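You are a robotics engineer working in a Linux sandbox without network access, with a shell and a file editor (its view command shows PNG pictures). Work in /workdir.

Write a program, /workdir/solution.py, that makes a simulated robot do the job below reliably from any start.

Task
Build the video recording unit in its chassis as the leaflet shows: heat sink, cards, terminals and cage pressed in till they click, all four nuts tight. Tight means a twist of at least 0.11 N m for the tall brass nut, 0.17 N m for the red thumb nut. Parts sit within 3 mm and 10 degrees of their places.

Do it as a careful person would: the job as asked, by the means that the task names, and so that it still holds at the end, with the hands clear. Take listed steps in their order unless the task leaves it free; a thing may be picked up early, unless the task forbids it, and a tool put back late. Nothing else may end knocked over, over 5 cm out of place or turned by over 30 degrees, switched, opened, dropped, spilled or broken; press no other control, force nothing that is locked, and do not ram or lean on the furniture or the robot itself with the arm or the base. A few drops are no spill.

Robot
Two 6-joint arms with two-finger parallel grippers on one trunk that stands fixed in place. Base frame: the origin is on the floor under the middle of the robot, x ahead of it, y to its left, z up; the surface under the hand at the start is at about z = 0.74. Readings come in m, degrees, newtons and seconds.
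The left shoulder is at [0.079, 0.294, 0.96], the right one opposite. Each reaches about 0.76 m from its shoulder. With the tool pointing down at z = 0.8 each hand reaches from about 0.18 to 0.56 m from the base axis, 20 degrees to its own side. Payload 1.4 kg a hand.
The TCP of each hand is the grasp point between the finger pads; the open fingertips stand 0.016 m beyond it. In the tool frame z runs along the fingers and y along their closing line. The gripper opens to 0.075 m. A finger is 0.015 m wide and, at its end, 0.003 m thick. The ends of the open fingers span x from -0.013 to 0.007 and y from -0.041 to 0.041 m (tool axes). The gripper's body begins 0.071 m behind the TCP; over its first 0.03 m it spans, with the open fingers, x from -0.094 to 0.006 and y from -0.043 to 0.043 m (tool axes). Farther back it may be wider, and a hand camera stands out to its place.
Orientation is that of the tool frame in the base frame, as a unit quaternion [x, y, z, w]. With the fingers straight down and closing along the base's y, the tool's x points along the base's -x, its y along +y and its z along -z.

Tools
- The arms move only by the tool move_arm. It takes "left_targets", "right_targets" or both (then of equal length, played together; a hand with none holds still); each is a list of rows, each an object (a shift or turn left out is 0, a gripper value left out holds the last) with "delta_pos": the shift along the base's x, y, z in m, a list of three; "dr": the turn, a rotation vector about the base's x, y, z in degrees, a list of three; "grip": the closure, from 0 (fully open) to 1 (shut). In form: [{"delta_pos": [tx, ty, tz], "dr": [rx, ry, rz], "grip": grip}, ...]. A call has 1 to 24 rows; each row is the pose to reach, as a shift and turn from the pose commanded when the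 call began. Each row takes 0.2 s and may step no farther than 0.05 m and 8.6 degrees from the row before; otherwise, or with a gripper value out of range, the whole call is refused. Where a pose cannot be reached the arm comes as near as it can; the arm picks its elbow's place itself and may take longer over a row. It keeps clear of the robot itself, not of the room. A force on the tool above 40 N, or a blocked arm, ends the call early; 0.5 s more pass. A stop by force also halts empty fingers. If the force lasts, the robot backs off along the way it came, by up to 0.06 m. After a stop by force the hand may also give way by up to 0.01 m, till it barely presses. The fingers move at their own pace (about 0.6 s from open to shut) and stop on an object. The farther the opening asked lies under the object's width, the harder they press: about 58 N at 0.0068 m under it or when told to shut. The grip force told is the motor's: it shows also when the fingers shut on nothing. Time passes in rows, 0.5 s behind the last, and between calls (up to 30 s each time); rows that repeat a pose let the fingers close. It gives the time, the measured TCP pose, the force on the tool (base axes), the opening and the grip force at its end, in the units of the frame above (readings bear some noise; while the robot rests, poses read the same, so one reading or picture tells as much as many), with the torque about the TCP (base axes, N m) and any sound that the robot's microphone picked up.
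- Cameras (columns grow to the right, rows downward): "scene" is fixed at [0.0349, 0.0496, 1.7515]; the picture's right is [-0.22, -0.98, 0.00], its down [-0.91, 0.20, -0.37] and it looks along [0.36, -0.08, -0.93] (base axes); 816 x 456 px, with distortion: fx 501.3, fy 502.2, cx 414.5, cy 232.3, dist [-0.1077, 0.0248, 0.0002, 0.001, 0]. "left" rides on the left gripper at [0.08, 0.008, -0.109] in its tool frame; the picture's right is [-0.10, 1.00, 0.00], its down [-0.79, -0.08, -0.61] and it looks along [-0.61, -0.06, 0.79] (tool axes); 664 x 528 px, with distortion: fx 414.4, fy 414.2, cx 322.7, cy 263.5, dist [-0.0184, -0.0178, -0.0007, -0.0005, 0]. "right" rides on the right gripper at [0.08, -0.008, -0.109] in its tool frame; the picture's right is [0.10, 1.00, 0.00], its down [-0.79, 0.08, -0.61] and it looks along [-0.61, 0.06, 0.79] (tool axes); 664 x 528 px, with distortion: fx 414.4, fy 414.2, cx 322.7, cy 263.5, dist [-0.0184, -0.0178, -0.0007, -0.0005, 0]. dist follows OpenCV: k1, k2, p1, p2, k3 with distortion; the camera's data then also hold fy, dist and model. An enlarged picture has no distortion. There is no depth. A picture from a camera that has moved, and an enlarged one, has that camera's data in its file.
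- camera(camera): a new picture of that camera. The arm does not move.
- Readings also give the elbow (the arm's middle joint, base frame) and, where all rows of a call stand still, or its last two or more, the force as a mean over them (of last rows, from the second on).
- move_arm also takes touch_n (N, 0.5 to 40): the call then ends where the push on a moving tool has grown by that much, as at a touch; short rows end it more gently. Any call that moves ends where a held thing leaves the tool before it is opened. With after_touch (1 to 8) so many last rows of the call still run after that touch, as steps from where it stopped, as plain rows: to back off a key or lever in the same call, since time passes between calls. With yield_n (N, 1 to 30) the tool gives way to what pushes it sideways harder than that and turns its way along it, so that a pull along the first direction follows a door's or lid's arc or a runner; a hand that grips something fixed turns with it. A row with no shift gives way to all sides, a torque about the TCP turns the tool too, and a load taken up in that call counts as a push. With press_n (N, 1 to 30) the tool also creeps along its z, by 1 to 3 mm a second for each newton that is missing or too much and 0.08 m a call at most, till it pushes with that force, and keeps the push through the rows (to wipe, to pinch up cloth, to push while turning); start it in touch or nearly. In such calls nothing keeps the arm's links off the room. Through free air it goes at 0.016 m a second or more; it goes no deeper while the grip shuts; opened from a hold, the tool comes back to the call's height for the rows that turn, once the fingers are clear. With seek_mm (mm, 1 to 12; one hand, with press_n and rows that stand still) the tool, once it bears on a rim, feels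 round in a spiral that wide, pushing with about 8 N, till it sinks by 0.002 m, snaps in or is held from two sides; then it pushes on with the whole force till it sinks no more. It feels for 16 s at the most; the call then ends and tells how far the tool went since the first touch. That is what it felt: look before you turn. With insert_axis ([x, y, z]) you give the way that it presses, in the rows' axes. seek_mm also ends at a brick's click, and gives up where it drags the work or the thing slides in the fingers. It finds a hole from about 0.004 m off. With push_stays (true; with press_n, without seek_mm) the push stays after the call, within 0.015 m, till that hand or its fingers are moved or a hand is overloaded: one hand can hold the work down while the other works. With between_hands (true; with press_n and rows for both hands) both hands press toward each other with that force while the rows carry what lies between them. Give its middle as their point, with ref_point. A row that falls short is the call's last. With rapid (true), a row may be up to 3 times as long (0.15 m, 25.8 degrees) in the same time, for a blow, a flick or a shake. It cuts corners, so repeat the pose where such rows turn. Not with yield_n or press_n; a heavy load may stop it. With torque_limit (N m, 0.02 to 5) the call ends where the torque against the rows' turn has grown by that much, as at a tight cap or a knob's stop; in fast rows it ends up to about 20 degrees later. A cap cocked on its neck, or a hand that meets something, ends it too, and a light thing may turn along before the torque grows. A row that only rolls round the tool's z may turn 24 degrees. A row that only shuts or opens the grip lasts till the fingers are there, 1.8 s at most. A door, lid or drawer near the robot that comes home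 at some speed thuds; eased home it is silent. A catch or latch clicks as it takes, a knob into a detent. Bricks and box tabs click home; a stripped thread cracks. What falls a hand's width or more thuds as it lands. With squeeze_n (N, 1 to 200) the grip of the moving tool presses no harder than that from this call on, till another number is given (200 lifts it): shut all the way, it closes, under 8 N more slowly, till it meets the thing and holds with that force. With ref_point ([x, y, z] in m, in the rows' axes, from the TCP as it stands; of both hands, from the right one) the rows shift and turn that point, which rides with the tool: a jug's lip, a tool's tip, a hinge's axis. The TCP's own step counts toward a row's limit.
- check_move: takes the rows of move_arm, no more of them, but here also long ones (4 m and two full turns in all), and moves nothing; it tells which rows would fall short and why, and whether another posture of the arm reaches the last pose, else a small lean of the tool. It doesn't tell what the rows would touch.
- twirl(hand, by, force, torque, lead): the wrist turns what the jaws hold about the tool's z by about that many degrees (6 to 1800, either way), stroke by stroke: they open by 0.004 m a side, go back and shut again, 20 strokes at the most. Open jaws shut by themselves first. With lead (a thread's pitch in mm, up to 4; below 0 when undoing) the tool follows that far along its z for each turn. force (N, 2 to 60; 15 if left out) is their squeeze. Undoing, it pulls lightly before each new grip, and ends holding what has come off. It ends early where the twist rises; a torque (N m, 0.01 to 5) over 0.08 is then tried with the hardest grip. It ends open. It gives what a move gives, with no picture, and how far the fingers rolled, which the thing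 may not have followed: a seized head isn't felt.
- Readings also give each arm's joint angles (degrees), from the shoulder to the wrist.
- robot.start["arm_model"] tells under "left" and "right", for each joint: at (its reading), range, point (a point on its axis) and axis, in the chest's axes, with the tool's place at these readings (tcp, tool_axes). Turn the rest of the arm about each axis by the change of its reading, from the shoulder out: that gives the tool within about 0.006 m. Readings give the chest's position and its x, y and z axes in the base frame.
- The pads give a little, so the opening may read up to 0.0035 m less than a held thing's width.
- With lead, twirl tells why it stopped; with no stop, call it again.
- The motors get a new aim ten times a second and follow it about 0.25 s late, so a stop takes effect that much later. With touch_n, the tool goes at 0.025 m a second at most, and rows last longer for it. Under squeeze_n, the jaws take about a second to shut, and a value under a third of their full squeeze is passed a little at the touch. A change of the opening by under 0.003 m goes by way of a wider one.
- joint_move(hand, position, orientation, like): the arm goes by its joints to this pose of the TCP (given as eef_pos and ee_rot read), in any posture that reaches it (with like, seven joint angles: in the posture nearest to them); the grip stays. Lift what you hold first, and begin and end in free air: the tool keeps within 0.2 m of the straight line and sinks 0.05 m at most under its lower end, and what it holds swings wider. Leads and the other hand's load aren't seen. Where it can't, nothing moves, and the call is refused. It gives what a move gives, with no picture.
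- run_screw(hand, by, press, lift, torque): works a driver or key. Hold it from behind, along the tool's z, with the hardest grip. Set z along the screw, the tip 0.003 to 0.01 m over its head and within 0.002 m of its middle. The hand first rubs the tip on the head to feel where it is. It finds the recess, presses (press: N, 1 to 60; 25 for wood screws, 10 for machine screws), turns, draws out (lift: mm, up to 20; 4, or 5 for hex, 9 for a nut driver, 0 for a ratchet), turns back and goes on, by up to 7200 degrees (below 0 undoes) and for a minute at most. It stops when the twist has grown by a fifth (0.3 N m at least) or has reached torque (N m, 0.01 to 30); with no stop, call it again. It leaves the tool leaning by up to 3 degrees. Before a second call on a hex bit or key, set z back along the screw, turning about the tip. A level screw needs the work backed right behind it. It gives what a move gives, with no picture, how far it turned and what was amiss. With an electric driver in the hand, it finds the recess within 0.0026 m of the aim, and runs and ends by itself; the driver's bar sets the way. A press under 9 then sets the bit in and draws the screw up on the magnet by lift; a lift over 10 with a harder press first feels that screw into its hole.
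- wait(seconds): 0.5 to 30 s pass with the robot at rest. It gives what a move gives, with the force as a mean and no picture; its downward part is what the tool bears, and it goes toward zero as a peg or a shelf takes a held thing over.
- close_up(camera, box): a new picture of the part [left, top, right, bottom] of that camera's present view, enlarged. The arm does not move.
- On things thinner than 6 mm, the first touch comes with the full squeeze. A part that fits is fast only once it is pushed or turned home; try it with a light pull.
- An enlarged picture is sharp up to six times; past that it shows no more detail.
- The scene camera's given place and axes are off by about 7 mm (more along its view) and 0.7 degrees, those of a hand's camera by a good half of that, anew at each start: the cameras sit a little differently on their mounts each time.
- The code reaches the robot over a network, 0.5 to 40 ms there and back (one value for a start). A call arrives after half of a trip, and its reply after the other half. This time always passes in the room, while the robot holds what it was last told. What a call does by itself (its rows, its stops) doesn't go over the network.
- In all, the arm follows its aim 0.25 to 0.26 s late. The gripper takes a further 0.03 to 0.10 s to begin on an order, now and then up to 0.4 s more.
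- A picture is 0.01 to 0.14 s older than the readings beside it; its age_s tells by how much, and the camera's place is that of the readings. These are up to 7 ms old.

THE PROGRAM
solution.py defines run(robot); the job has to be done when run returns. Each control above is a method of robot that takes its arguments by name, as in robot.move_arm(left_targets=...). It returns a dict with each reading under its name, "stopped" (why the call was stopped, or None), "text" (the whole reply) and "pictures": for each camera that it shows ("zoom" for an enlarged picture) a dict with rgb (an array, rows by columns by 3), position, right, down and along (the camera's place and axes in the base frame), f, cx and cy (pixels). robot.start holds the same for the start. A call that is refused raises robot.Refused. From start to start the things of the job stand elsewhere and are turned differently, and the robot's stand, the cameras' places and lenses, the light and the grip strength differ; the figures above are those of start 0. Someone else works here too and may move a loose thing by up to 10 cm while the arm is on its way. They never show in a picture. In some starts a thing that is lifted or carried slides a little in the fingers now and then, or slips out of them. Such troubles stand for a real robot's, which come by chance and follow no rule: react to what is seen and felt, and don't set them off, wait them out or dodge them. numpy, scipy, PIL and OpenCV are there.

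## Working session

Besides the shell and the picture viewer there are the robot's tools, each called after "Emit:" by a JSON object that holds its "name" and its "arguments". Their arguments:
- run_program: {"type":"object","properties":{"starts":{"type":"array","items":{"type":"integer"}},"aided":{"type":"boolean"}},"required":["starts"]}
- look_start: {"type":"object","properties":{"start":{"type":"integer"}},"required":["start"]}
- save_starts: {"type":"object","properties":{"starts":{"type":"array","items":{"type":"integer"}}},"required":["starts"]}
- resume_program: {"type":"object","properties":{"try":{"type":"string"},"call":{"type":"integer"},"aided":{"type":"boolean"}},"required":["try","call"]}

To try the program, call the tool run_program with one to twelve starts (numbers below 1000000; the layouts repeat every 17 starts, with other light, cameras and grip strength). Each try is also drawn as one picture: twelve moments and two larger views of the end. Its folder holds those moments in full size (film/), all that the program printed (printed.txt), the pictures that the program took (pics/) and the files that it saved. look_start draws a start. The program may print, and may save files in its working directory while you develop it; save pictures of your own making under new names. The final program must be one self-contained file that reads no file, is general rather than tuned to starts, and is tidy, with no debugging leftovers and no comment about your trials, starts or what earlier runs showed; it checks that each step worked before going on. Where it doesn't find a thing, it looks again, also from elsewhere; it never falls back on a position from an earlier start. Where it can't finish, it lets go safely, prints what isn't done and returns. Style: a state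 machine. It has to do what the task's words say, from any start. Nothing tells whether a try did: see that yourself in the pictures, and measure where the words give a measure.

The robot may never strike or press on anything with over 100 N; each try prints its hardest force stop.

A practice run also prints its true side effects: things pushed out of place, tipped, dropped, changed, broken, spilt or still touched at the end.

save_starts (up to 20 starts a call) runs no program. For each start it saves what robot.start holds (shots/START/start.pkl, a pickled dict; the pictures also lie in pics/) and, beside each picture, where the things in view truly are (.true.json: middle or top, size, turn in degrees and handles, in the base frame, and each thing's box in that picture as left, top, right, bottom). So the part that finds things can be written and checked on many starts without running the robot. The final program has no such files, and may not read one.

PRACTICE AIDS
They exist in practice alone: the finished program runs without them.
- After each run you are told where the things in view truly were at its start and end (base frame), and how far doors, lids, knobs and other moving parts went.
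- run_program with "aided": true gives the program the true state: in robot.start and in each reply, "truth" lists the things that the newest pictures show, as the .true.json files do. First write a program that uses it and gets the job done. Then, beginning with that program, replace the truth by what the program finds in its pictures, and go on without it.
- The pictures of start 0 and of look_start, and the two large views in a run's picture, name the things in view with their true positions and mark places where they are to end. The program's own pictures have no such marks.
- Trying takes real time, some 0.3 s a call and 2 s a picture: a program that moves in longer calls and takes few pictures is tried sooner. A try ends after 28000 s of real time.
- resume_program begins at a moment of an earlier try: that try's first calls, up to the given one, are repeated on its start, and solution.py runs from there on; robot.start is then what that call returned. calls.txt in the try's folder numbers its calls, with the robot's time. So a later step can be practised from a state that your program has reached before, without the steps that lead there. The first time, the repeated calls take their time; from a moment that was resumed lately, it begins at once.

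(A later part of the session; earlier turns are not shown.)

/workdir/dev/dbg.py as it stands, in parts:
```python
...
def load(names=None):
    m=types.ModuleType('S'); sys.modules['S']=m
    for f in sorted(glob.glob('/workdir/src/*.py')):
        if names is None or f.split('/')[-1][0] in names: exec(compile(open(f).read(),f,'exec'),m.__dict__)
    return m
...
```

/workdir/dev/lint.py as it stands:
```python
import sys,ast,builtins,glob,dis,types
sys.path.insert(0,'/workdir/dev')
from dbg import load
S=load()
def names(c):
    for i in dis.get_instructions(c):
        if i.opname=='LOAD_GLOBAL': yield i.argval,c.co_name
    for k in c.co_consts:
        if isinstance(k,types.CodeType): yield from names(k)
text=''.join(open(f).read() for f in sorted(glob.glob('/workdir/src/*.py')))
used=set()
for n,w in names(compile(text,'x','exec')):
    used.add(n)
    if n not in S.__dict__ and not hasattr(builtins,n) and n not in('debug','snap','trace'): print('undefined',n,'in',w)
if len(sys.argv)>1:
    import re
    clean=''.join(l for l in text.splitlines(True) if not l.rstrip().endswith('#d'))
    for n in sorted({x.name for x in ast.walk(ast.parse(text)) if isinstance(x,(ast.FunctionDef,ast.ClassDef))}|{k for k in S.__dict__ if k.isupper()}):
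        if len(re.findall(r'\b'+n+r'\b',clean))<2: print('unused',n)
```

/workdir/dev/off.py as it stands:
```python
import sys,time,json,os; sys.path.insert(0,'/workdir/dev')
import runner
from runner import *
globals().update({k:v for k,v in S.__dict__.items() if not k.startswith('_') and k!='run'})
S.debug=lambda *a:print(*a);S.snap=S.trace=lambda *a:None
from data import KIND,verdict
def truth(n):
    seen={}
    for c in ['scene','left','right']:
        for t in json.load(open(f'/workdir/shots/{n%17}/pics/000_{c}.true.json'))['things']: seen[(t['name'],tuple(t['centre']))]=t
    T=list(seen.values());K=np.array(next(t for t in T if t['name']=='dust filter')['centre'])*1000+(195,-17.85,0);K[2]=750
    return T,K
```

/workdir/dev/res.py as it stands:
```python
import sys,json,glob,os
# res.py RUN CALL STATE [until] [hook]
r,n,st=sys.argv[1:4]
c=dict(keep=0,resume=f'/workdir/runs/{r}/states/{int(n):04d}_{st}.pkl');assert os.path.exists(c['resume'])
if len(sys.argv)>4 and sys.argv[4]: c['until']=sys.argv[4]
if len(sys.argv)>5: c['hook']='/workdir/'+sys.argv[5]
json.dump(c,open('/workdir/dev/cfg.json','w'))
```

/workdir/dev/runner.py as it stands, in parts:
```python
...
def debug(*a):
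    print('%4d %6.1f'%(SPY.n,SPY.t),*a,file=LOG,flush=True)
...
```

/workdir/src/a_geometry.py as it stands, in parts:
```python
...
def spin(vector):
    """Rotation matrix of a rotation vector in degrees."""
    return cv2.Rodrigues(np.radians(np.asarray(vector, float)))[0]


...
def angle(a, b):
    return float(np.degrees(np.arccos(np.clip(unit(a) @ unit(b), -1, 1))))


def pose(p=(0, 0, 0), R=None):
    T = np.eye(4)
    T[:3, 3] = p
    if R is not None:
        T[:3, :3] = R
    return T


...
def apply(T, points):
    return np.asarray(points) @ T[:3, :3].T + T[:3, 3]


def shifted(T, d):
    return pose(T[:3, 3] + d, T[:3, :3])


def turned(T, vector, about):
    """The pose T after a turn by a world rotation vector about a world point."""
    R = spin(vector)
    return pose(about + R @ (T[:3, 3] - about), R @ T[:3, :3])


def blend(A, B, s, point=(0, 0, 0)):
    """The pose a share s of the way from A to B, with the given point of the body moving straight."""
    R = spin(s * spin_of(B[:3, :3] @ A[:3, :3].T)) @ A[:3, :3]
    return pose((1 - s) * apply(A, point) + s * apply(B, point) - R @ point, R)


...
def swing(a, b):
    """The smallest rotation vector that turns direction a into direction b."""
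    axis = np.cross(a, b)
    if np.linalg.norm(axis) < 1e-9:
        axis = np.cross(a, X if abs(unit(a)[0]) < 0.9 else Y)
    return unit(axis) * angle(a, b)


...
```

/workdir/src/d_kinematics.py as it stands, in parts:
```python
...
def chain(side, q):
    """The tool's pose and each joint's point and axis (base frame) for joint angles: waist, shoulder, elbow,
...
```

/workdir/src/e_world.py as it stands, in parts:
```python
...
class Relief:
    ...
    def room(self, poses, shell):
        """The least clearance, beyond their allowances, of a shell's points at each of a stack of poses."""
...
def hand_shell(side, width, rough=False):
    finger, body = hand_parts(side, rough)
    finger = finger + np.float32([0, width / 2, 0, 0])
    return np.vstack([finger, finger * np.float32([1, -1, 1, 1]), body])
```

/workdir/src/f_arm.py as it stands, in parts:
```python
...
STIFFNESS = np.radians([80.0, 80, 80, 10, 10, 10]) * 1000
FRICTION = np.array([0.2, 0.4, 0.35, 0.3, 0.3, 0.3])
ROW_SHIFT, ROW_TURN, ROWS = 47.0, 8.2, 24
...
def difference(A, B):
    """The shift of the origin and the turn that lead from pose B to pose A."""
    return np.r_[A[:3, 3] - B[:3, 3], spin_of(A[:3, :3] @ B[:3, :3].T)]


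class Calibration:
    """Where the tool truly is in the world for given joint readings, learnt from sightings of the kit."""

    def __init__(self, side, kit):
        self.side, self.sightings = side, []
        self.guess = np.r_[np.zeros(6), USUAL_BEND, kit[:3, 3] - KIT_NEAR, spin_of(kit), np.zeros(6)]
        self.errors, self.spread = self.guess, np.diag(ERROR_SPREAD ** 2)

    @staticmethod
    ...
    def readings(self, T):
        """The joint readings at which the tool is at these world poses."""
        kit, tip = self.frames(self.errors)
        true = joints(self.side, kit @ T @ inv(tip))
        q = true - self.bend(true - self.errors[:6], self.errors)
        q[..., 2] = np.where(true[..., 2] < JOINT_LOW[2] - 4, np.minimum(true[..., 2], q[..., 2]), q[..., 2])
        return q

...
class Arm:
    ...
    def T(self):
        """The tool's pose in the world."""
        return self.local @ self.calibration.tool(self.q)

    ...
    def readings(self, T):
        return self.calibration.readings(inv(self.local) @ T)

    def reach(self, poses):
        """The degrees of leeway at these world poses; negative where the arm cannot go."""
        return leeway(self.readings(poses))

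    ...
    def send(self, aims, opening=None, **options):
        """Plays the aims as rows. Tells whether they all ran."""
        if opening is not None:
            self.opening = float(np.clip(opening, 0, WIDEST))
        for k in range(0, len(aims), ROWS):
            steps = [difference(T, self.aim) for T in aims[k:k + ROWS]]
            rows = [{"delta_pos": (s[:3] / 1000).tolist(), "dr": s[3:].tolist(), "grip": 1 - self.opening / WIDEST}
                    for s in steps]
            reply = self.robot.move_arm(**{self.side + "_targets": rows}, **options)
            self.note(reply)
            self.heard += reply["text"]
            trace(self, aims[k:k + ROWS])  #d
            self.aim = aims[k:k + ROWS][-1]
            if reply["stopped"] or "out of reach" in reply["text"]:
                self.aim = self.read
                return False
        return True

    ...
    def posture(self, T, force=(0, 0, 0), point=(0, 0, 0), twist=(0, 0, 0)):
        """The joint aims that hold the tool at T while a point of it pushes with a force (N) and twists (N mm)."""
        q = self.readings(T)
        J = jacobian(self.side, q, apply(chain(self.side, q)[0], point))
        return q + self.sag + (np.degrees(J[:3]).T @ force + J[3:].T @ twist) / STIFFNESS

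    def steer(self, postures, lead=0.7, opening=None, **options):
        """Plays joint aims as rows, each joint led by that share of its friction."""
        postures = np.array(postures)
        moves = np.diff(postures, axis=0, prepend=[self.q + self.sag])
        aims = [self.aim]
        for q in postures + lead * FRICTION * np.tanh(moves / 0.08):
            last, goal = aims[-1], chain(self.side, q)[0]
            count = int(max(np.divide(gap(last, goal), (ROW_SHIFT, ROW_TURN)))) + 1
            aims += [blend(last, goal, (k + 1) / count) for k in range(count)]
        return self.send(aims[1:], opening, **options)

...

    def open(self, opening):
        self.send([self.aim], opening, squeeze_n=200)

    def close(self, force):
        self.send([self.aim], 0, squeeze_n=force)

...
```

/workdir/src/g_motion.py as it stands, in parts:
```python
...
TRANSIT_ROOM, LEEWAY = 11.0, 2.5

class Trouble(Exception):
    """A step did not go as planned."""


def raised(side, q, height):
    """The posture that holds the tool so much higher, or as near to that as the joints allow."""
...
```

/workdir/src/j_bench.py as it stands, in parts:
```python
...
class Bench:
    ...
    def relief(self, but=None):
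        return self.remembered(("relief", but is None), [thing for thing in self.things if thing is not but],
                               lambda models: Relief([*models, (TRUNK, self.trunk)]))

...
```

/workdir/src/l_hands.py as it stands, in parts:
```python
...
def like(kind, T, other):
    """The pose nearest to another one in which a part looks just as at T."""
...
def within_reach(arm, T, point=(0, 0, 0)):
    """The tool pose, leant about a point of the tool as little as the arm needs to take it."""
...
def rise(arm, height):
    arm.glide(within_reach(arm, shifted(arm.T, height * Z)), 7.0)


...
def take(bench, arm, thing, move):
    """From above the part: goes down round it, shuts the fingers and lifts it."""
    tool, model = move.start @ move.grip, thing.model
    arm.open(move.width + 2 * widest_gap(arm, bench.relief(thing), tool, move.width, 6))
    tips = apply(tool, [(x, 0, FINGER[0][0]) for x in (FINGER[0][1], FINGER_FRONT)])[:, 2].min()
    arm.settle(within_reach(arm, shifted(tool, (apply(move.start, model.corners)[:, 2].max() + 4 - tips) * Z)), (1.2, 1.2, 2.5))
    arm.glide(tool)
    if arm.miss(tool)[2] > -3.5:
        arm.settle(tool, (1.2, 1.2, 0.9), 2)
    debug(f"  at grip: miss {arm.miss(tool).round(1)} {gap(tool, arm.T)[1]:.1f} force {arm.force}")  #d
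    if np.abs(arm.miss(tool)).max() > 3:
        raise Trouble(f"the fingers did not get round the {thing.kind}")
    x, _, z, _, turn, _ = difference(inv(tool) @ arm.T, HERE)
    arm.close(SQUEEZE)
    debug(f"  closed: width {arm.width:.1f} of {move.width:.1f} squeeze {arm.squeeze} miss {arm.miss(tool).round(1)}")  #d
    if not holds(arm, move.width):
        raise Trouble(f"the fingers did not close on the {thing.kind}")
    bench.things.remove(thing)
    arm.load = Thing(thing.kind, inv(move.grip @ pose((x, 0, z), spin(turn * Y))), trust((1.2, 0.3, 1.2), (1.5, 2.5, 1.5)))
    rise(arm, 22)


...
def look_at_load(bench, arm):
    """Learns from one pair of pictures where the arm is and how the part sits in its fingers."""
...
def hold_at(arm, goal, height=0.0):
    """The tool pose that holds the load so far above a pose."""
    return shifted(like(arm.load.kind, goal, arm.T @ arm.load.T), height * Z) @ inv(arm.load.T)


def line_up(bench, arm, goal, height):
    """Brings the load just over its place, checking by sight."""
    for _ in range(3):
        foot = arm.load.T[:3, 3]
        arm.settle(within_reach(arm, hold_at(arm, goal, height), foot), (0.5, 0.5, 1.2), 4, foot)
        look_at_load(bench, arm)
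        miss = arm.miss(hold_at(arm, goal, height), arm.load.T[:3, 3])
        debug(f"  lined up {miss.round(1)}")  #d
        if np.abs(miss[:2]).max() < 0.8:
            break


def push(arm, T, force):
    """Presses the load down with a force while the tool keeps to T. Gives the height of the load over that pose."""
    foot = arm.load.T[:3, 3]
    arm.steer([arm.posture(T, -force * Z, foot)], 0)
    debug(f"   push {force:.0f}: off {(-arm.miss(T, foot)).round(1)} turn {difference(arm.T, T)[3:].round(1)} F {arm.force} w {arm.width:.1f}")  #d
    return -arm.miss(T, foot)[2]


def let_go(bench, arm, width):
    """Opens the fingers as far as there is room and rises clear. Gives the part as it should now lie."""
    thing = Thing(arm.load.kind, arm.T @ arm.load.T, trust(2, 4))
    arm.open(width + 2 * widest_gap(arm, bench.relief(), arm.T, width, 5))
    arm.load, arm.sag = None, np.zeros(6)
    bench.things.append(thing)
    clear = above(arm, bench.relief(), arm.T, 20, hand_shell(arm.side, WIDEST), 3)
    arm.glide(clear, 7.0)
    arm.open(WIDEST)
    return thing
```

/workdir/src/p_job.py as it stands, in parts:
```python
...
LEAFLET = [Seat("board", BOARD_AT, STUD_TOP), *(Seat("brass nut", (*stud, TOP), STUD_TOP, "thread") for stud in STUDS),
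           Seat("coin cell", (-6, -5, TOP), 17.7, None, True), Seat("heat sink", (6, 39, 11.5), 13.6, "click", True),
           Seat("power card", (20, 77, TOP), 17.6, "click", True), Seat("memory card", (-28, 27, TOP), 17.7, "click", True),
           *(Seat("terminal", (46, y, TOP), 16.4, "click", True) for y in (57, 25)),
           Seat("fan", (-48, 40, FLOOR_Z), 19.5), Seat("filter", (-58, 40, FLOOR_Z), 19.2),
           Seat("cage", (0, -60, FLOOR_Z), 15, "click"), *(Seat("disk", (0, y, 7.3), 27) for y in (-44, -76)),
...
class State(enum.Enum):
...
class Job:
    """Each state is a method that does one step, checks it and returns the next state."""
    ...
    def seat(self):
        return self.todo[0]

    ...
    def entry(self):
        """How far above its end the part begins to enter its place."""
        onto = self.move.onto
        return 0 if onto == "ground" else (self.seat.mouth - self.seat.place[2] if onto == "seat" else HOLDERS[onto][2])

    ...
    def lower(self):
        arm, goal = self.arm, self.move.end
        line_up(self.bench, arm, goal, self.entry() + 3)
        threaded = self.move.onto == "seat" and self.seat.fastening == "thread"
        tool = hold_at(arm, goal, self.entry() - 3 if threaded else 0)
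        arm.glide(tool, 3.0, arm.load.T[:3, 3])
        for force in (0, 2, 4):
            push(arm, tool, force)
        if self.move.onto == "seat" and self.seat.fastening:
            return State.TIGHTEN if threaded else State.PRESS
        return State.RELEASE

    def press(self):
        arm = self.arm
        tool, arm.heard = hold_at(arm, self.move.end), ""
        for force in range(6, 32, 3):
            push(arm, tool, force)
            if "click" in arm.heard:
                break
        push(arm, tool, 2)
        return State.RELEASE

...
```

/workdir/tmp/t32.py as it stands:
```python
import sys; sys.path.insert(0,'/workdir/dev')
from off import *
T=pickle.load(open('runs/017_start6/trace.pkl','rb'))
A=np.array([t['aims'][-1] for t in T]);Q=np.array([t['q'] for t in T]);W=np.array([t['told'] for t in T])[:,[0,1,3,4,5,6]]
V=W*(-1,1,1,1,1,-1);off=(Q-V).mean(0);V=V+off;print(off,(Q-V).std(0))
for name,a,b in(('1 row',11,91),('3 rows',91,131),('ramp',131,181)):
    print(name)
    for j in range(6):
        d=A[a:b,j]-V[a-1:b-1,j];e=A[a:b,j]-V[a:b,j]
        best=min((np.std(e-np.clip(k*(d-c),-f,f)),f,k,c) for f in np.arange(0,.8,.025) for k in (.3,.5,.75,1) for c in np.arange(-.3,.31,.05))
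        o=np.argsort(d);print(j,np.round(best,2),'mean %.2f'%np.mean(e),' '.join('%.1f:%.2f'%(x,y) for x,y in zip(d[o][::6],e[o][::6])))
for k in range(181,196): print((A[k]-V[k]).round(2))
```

Emit:
{"name": "resume_program", "arguments": {"try": "013_start6", "call": 111}}

```text
start 6: the program ran to its end; ended at 356 s after 211 calls; force stops 0; side effects: none; picture: runs/017_start6/film.png
truly, at the start (base frame, m): main board middle [0.542, 0.217, 0.765], turned -90.0 degrees; coin cell middle [0.339, 0.065, 0.76], turned -90.0 degrees; cooling fan middle [0.268, 0.188, 0.77], turned -16.0 degrees; dust filter middle [0.315, 0.005, 0.778], turned -90.0 degrees; video disk middle [0.35, -0.17, 0.785], turned -90.0 degrees; video disk middle [0.35, -0.235, 0.785], turned -90.0 degrees; recorder lid middle [0.518, -0.238, 0.791], turned -90.0 degrees; tall brass nut middle [0.299, 0.073, 0.761], turned -145.0 degrees; tall brass nut middle [0.376, 0.042, 0.761], turned -106.0 degrees; heat sink middle [0.352, 0.289, 0.756], turned 83.0 degrees; memory card middle [0.435, 0.155, 0.764], turned -90.0 degrees; power card middle [0.245, -0.049, 0.748], turned 5.0 degrees; alarm terminal middle [0.463, 0.214, 0.759], turned 105.0 degrees; alarm terminal middle [0.235, 0.165, 0.745], turned -95.0 degrees; disk cage middle [0.35, -0.085, 0.77], turned -90.0 degrees; red thumb nut middle [0.322, -0.363, 0.754], turned 146.0 degrees
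truly, at the end (base frame, m): main board middle [0.52, 0.022, 0.767], turned -90.0 degrees; coin cell middle [0.339, 0.065, 0.76], turned -90.0 degrees; cooling fan middle [0.268, 0.188, 0.77], turned -16.0 degrees; dust filter middle [0.315, 0.005, 0.778], turned -90.0 degrees; video disk middle [0.35, -0.17, 0.785], turned -90.0 degrees; video disk middle [0.35, -0.235, 0.785], turned -90.0 degrees; recorder lid middle [0.518, -0.238, 0.791], turned -90.0 degrees; tall brass nut middle [0.299, 0.073, 0.761], turned -145.0 degrees; tall brass nut middle [0.376, 0.042, 0.761], turned -106.0 degrees; heat sink middle [0.352, 0.289, 0.756], turned 83.0 degrees; memory card middle [0.435, 0.155, 0.764], turned -90.0 degrees; power card middle [0.245, -0.049, 0.748], turned 5.0 degrees; alarm terminal middle [0.463, 0.214, 0.759], turned 105.0 degrees; alarm terminal middle [0.235, 0.165, 0.745], turned -95.0 degrees; disk cage middle [0.35, -0.085, 0.77], turned -90.0 degrees; red thumb nut middle [0.322, -0.363, 0.754], turned 146.0 degrees
calls 322 t 356.3 pics 0
```

```bash
cd /workdir; python tmp/t32.py
```

```text
[  0.    -0.01 -13.74  13.75 -90.01   0.  ] [0.04 0.06 0.12 0.11 0.05 0.06]
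1 row
0 [ 0.09  0.28  0.3  -0.3 ] mean 0.08 -0.6:-0.21 -0.4:-0.10 -0.3:-0.12 -0.2:-0.08 -0.1:0.11 -0.0:0.06 0.1:0.06 0.1:0.20 0.2:0.06 0.2:0.31 0.4:0.15 0.4:0.03 0.5:0.25 0.7:0.19
1 [ 0.1   0.55  0.75 -0.2 ] mean -0.03 -1.5:-0.81 -0.6:-0.50 -0.4:-0.32 -0.3:-0.30 -0.2:-0.22 -0.1:-0.11 -0.1:-0.07 0.0:0.02 0.1:0.03 0.2:0.32 0.3:0.28 0.3:0.33 0.5:0.47 0.8:0.41
2 [ 0.3   0.15  1.   -0.3 ] mean 0.03 -1.5:-0.46 -0.8:0.05 -0.6:-0.27 -0.4:0.03 -0.2:0.48 -0.1:-0.01 0.0:0.01 0.1:-0.40 0.2:0.09 0.3:0.17 0.3:-0.25 0.5:0.03 0.8:0.66 1.5:0.06
3 [ 0.27  0.15  0.3  -0.2 ] mean -0.12 -1.6:-0.18 -0.9:-0.59 -0.7:-0.20 -0.5:-0.52 -0.4:-0.34 -0.3:0.10 -0.2:-0.03 -0.1:-0.02 0.1:-0.64 0.2:-0.26 0.3:0.29 0.4:0.33 0.6:-0.08 1.1:-0.50
4 [0.13 0.15 0.5  0.05] mean -0.04 -0.9:-0.23 -0.7:-0.23 -0.6:-0.07 -0.4:-0.15 -0.4:0.04 -0.2:-0.32 -0.1:-0.18 -0.0:-0.15 0.1:-0.21 0.2:-0.26 0.3:0.20 0.5:0.27 0.7:-0.02 1.0:0.13
5 [ 0.11  0.3   0.3  -0.05] mean -0.04 -0.9:-0.41 -0.7:-0.40 -0.5:-0.02 -0.4:-0.01 -0.3:-0.07 -0.2:-0.20 -0.2:-0.25 -0.1:-0.15 0.1:-0.14 0.1:-0.08 0.2:-0.06 0.5:0.21 0.6:0.20 0.8:0.14
3 rows
0 [0.06 0.18 0.3  0.25] mean 0.13 -0.8:0.04 -0.3:0.05 -0.0:0.06 0.1:0.13 0.2:0.14 0.4:0.19 0.6:0.33
1 [ 0.13  0.43  0.75 -0.3 ] mean -0.18 -1.4:-0.89 -0.8:-0.63 -0.5:-0.63 -0.2:-0.23 0.1:0.12 0.3:0.26 0.7:-0.03
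2 [ 0.31  0.12  1.   -0.2 ] mean 0.27 -1.3:0.06 -0.6:-0.00 -0.2:0.21 0.2:0.42 0.6:0.40 0.8:0.42 1.3:0.20
3 [ 0.24  0.43  0.3  -0.3 ] mean -0.25 -1.7:-0.76 -0.7:-0.53 -0.5:-0.19 -0.3:-0.57 -0.1:-0.16 0.1:-0.40 0.6:-0.48
4 [ 0.08  0.2   0.75 -0.15] mean -0.11 -1.4:-0.37 -0.6:-0.36 -0.3:-0.33 -0.2:-0.22 0.0:0.03 0.4:0.03 0.6:0.04
5 [0.07 0.28 0.3  0.3 ] mean 0.07 -1.6:-0.20 -0.6:-0.27 -0.2:-0.05 0.2:0.11 0.3:0.07 0.4:0.33 0.6:0.14
ramp
0 [0.09 0.18 0.3  0.1 ] mean 0.08 -3.5:-0.22 -1.3:-0.16 -1.0:-0.09 -0.2:-0.17 -0.0:0.08 0.5:0.19 0.8:0.03 1.5:0.35 2.8:0.31
1 [ 0.15  0.5   0.5  -0.15] mean -0.17 -2.4:-0.47 -1.6:-0.63 -1.2:-0.93 -0.6:-0.26 -0.3:-0.02 -0.1:-0.29 0.1:0.10 1.2:0.44 2.6:0.23
2 [0.26 0.12 1.   0.15] mean 0.26 -6.5:-0.28 -1.6:-0.07 -0.8:0.21 -0.3:-0.18 0.2:0.31 0.7:0.43 1.6:0.97 2.4:0.57 3.3:0.38
3 [0.25 0.15 0.3  0.3 ] mean -0.24 -5.5:-0.86 -3.3:-0.31 -2.1:-0.52 -0.6:0.10 -0.2:-0.43 0.3:-0.25 1.2:-0.08 2.4:0.28 3.7:-0.12
4 [ 0.12  0.18  0.5  -0.  ] mean -0.07 -4.7:-0.16 -2.2:-0.22 -1.4:-0.19 -0.9:-0.21 -0.3:-0.17 0.5:0.13 1.0:0.09 2.4:0.07 3.6:0.21
5 [ 0.14  0.22  0.3  -0.15] mean 0.01 -4.2:-0.34 -2.4:-0.26 -1.4:-0.46 -0.9:-0.16 -0.2:-0.19 0.8:0.25 1.3:0.26 1.6:0.38 5.3:0.18
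[ 0.3   0.71 -0.06  0.25 -0.09  0.16]
[ 0.2   0.11  0.44 -0.35 -0.09 -0.16]
[ 0.2   0.11  0.54 -0.45 -0.09 -0.23]
[ 0.2   0.11  0.04  0.05 -0.09 -0.08]
[ 0.1   0.11  0.04  0.05  0.11 -0.13]
[ 0.3   0.11 -0.16  0.05  0.11 -0.22]
[ 0.1   0.11  0.04 -0.25  0.01  0.23]
[ 0.1   0.11  0.14 -0.25  0.01  0.15]
[ 0.1   0.11  0.04 -0.25  0.01  0.02]
[ 0.1   0.11  0.14 -0.25  0.01  0.16]
[ 0.2   0.11  0.04 -0.15 -0.09 -0.29]
[ 0.1   0.11  0.14 -0.15  0.01 -0.4 ]
[-0.    0.11  0.24 -0.35 -0.09  0.09]
[ 0.2   0.11  0.14 -0.05 -0.09 -0.03]
[ 0.2   0.11 -0.06  0.05 -0.09  0.23]
```

```bash
cd /workdir; python - <<'E'
p='src/f_arm.py';s=open(p).read()
s=s.replace('FRICTION = np.array([0.2, 0.4, 0.35, 0.3, 0.3, 0.3])','FRICTION = np.array([0.15, 0.46, 0.27, 0.22, 0.18, 0.22])\nSCATTER = np.array([0.12, 0.2, 0.4, 0.35, 0.17, 0.17])')
a=s.index('    def steer(self');b=s.index('    def open(self, opening):')
s=s[:a]+'''    def steer(self, postures, lead=1.0, rest=1, **options):
        """Plays joint aims as rows, each joint led by that share of its friction. Tells whether they all ran."""
        postures, aims = np.array(postures), [self.aim]
        for q in postures + lead * FRICTION * np.tanh((postures - self.q - self.sag) / SCATTER):
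            last, goal = aims[-1], chain(self.side, q)[0]
            count = int(max(np.divide(gap(last, goal), (ROW_SHIFT, ROW_TURN)))) + 1
            aims += [blend(last, goal, (k + 1) / count) for k in range(count)]
        return self.send(aims[1:] + aims[-1:] * rest, **options)

    def glide(self, goals, step=6.0, point=(0, 0, 0), force=(0, 0, 0)):
        """Moves a point of the tool straight from pose to pose, by about step mm a row."""
        postures = []
        for start, goal in zip([self.T, *goals], goals):
            count = int(max(np.divide(gap(start, goal, point), (step, step)))) + 1
            postures += [self.posture(blend(start, goal, (k + 1) / count, point), force, point) for k in range(count)]
        if not self.steer(postures):
            raise Trouble("the arm was stopped")

    def miss(self, T, point=(0, 0, 0)):
        return apply(T, point) - apply(self.T, point)

    def learn_sag(self, q):
        """In free air, what the joints miss of a posture beyond their scatter is owed to the load or to a stop."""
        miss = q - self.q
        self.sag = self.sag + np.clip(0.9 * miss, -4, 4) * (1 - np.exp(-np.sum((miss / SCATTER) ** 2) / 40))

    def settle(self, T, within=(1.5, 1.5, 2.5), tries=3, point=(0, 0, 0)):
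        """Glides to a pose in free air, again till it is there."""
        for _ in range(tries):
            if (np.abs(self.miss(T, point)) < within).all() and gap(T, self.T)[1] < 1.0:
                break
            self.glide([T], 8.0, point)
            self.learn_sag(self.readings(T))
            debug(f"   settle {self.miss(T, point).round(1)} {gap(T, self.T)[1]:.1f} sag {self.sag.round(1)}")  #d

'''+s[b:]
s=s.replace('self.heard += reply["text"]','self.heard += str(reply.get("heard", ""))')
s=s.replace('''class Calibration:''','''class Trouble(Exception):
    """A step did not go as planned."""


class Calibration:''')
open(p,'w').write(s)
p='src/g_motion.py';s=open(p).read()
s=s.replace('''class Trouble(Exception):
    """A step did not go as planned."""


''','')
open(p,'w').write(s)
p='src/l_hands.py';s=open(p).read()
s=s.replace('arm.glide(within_reach(arm, shifted(arm.T, height * Z)), 7.0)','arm.glide([within_reach(arm, shifted(arm.T, height * Z))], 8.0)')
s=s.replace('''+ 4 - tips) * Z)), (1.2, 1.2, 2.5))
    arm.glide(tool)
    if arm.miss(tool)[2] > -3.5:
        arm.settle(tool, (1.2, 1.2, 0.9), 2)
''','''+ 6 - tips) * Z)))
    arm.glide([tool], 5.0)
    debug(f"  down: miss {arm.miss(tool).round(1)}")  #d
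    for _ in range(2):
        if arm.miss(tool)[2] > -3.5 and np.abs(arm.miss(tool)).max() > 1.3:
            arm.glide([tool])
''')
s=s.replace('arm.glide(clear, 7.0)','arm.glide([clear], 8.0)')
a=s.index('def line_up');b=s.index('def push(')
s=s[:a]+s[b:]
s=s.replace('''    arm.steer([arm.posture(T, -force * Z, foot)], 0)''','''    arm.steer([arm.posture(T, -force * Z, foot)], 0, 0)''')
s+='''

def sweep(arm, relief, grip, width, nut):
    """The widest turn about a nut's axis that the hand can make with a grip: its first and its last yaw."""
    yaws = np.arange(-180, 180, 4)
    tools = np.array([turned(nut, a * Z, nut[:3, 3]) for a in yaws]) @ grip
    free = arm.reach(tools) > LEEWAY
    free[free] = relief.room(tools[free], hand_shell(arm.side, width + 5)) > 0.8
    ends = np.flatnonzero(np.diff(np.r_[0, free, 0])).reshape(-1, 2)
    return [(yaws[b - 1], yaws[a]) for a, b in ends]
'''
open(p,'w').write(s)
p='src/p_job.py';s=open(p).read()
s=s.replace('''        line_up(self.bench, arm, goal, self.entry() + 3)
''','''        foot = arm.load.T[:3, 3]
        arm.settle(within_reach(arm, hold_at(arm, goal, self.entry() + 8), foot), point=foot)
        look_at_load(self.bench, arm)
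''')
s=s.replace('''        arm.glide(tool, 3.0, arm.load.T[:3, 3])
        for force in (0, 2, 4):
            push(arm, tool, force)
''','''        arm.glide([within_reach(arm, hold_at(arm, goal, self.entry() + 3), foot), tool], 2.5, foot)
        debug(f"  lowered {(-arm.miss(tool, foot)).round(1)}")  #d
        push(arm, tool, 3)
        look_at_load(self.bench, arm)
        debug(f"  seen at {difference(arm.T @ arm.load.T, like(arm.load.kind, goal, arm.T @ arm.load.T)).round(1)}")  #d
''')
s=s.replace('''            if "click" in arm.heard:''','''            if "snap" in arm.heard:''').replace('''        tool, arm.heard = hold_at(arm, self.move.end), ""
        for force in range(6, 32, 3):
            push(arm, tool, force)
''','''        tool = hold_at(arm, self.move.end)
        for force in range(6, 26, 2):
''').replace('''            if "snap" in arm.heard:
                break
''','''            if "snap" in arm.heard:
                break
            push(arm, tool, force)
''')
s=s.replace('''        arm, goal = self.arm, self.move.end
''','''        arm, goal = self.arm, self.move.end
        arm.heard = ""
''')
open(p,'w').write(s)
E
python dev/lint.py
cat > tmp/h5.py <<'E'
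job.todo=[s for s in LEAFLET[1:3]]
def tighten():
    arm=job.arm;b=job.bench;seat=job.seat.place;nut=arm.T@arm.load.T
    nut=pose((*seat[:2],nut[2,3]),spin(swing(nut[:3,2],Z))@nut[:3,:3]);grip=inv(arm.load.T);w=job.move.width
    R=sweep(arm,b.relief(),grip,w,shifted(nut,(seat[2]-nut[2,3])*Z));debug('ranges',R)
    hi,lo=min(R,key=lambda r:max(r[1],0,-r[0]));now=0
    def tool(a): return turned(nut,a*Z,nut[:3,3])@grip
    for k in range(14):
        arm.glide([tool(a) for a in np.arange(now,lo-1,-4)],6.0,arm.load.T[:3,3],-2*Z)
        debug('stroke',k,'off',difference(arm.T@arm.load.T,tool(lo)@inv(grip)).round(1),'F',arm.force,'M',arm.moment,'w %.1f'%arm.width)
        look_at_load(b,arm);N=arm.T@arm.load.T;debug('  nut at',(N[:3,3]-seat).round(1),'tilt %.1f'%angle(N[:3,2],Z))
        nut=shifted(nut,(N[2,3]-nut[2,3])*Z)
        arm.steer([arm.posture(tool(lo))],0,0)
        arm.open(w+6)
        arm.glide([tool(a) for a in np.arange(lo,hi+1,4)],8.0,arm.load.T[:3,3]);now=hi
        arm.close(15);arm.load.T=inv(arm.T)@turned(nut,hi*Z,nut[:3,3])
    return State.RELEASE
S.Job.tighten=lambda self:tighten()
E
python dev/res.py 013_start6 111 next_step "len(job.todo)==1" tmp/h5.py
```

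```text
(no output)
```

Emit:
{"name": "resume_program", "arguments": {"try": "013_start6", "call": 111}}

```text
start 6: the program ran to its end; ended at 176 s after 9 calls; force stops 0; side effects: none; picture: runs/018_start6/film.png
truly, at the start (base frame, m): main board middle [0.542, 0.217, 0.765], turned -90.0 degrees; coin cell middle [0.339, 0.065, 0.76], turned -90.0 degrees; cooling fan middle [0.268, 0.188, 0.77], turned -16.0 degrees; dust filter middle [0.315, 0.005, 0.778], turned -90.0 degrees; video disk middle [0.35, -0.17, 0.785], turned -90.0 degrees; video disk middle [0.35, -0.235, 0.785], turned -90.0 degrees; recorder lid middle [0.518, -0.238, 0.791], turned -90.0 degrees; tall brass nut middle [0.299, 0.073, 0.761], turned -145.0 degrees; tall brass nut middle [0.376, 0.042, 0.761], turned -106.0 degrees; heat sink middle [0.352, 0.289, 0.756], turned 83.0 degrees; memory card middle [0.435, 0.155, 0.764], turned -90.0 degrees; power card middle [0.245, -0.049, 0.748], turned 5.0 degrees; alarm terminal middle [0.463, 0.214, 0.759], turned 105.0 degrees; alarm terminal middle [0.235, 0.165, 0.745], turned -95.0 degrees; disk cage middle [0.35, -0.085, 0.77], turned -90.0 degrees; red thumb nut middle [0.322, -0.363, 0.754], turned 146.0 degrees
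truly, at the end (base frame, m): main board middle [0.52, 0.022, 0.767], turned -90.0 degrees; coin cell middle [0.339, 0.065, 0.76], turned -90.0 degrees; cooling fan middle [0.268, 0.188, 0.77], turned -16.0 degrees; dust filter middle [0.315, 0.005, 0.778], turned -90.0 degrees; video disk middle [0.35, -0.17, 0.785], turned -90.0 degrees; video disk middle [0.35, -0.235, 0.785], turned -90.0 degrees; recorder lid middle [0.518, -0.238, 0.791], turned -90.0 degrees; tall brass nut middle [0.296, 0.072, 0.757], turned -140.0 degrees; tall brass nut middle [0.376, 0.042, 0.761], turned -106.0 degrees; heat sink middle [0.352, 0.289, 0.756], turned 83.0 degrees; memory card middle [0.435, 0.155, 0.764], turned -90.0 degrees; power card middle [0.245, -0.049, 0.748], turned 5.0 degrees; alarm terminal middle [0.463, 0.214, 0.759], turned 105.0 degrees; alarm terminal middle [0.235, 0.165, 0.745], turned -95.0 degrees; disk cage middle [0.35, -0.085, 0.77], turned -90.0 degrees; red thumb nut middle [0.322, -0.363, 0.754], turned 146.0 degrees
calls 120 t 175.6 pics 2
```

```bash
cd /workdir; grep -v -e register runs/018_start6/debug.txt | cut -c1-200
```

```text
 111  157.4 == brass nut [30.  -5.  10.6]
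 111  157.4   direct 2.3; pick [np.float64(1.2), np.float64(2.0)] seat [np.float64(1.6), np.float64(1.3)]
 111  157.4 plan 2.3 left w16 lean 30>30 onto seat [-211.   87.   11.] > [30. -5. 11.]
 114  163.9   seen 0.89 c0.68 s1.00 moved [2.2 0.2]
 116  169.1    settle [ 1.1 -0.5  1.5] 0.5 sag [-0.   0.  -0.   0.   0.1  0. ]
 117  170.6   down: miss [ 0.8 -0.8  0.9]
 117  170.6   at grip: miss [ 0.8 -0.8  0.9] 0.5 force [0.1 0.  1.4]
 118  171.9   closed: width 14.8 of 16.0 squeeze 30.6 miss [-0.3  0.2  0.7]
 120  175.6   !! move_arm stopped in row 8 (left hand): the held thing left the tool; the commanded pose is now the measured one
 120  175.6 TROUBLE in carry: the arm was stopped on its way
 120  175.6 end done pics 2 cpu 6
```

```bash
cd /workdir && ls && wc -l src/* dev/*.py
```

```text
build.py
dev
pics
runs
shots
solution.py
src
start0
tmp
   264 src/a_geometry.py
   162 src/b_models.py
   259 src/c_vision.py
    52 src/d_kinematics.py
   122 src/e_world.py
   231 src/f_arm.py
    80 src/g_motion.py
    77 src/h_sight.py
   190 src/i_search.py
   216 src/j_bench.py
   262 src/k_plan.py
   123 src/l_hands.py
   212 src/p_job.py
    61 dev/collect.py
    23 dev/data.py
    25 dev/dbg.py
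    46 dev/k0.py
    34 dev/k1.py
    19 dev/lint.py
    44 dev/measure.py
    12 dev/off.py
     7 dev/res.py
    60 dev/runner.py
     7 dev/sn.py
  2588 total
```

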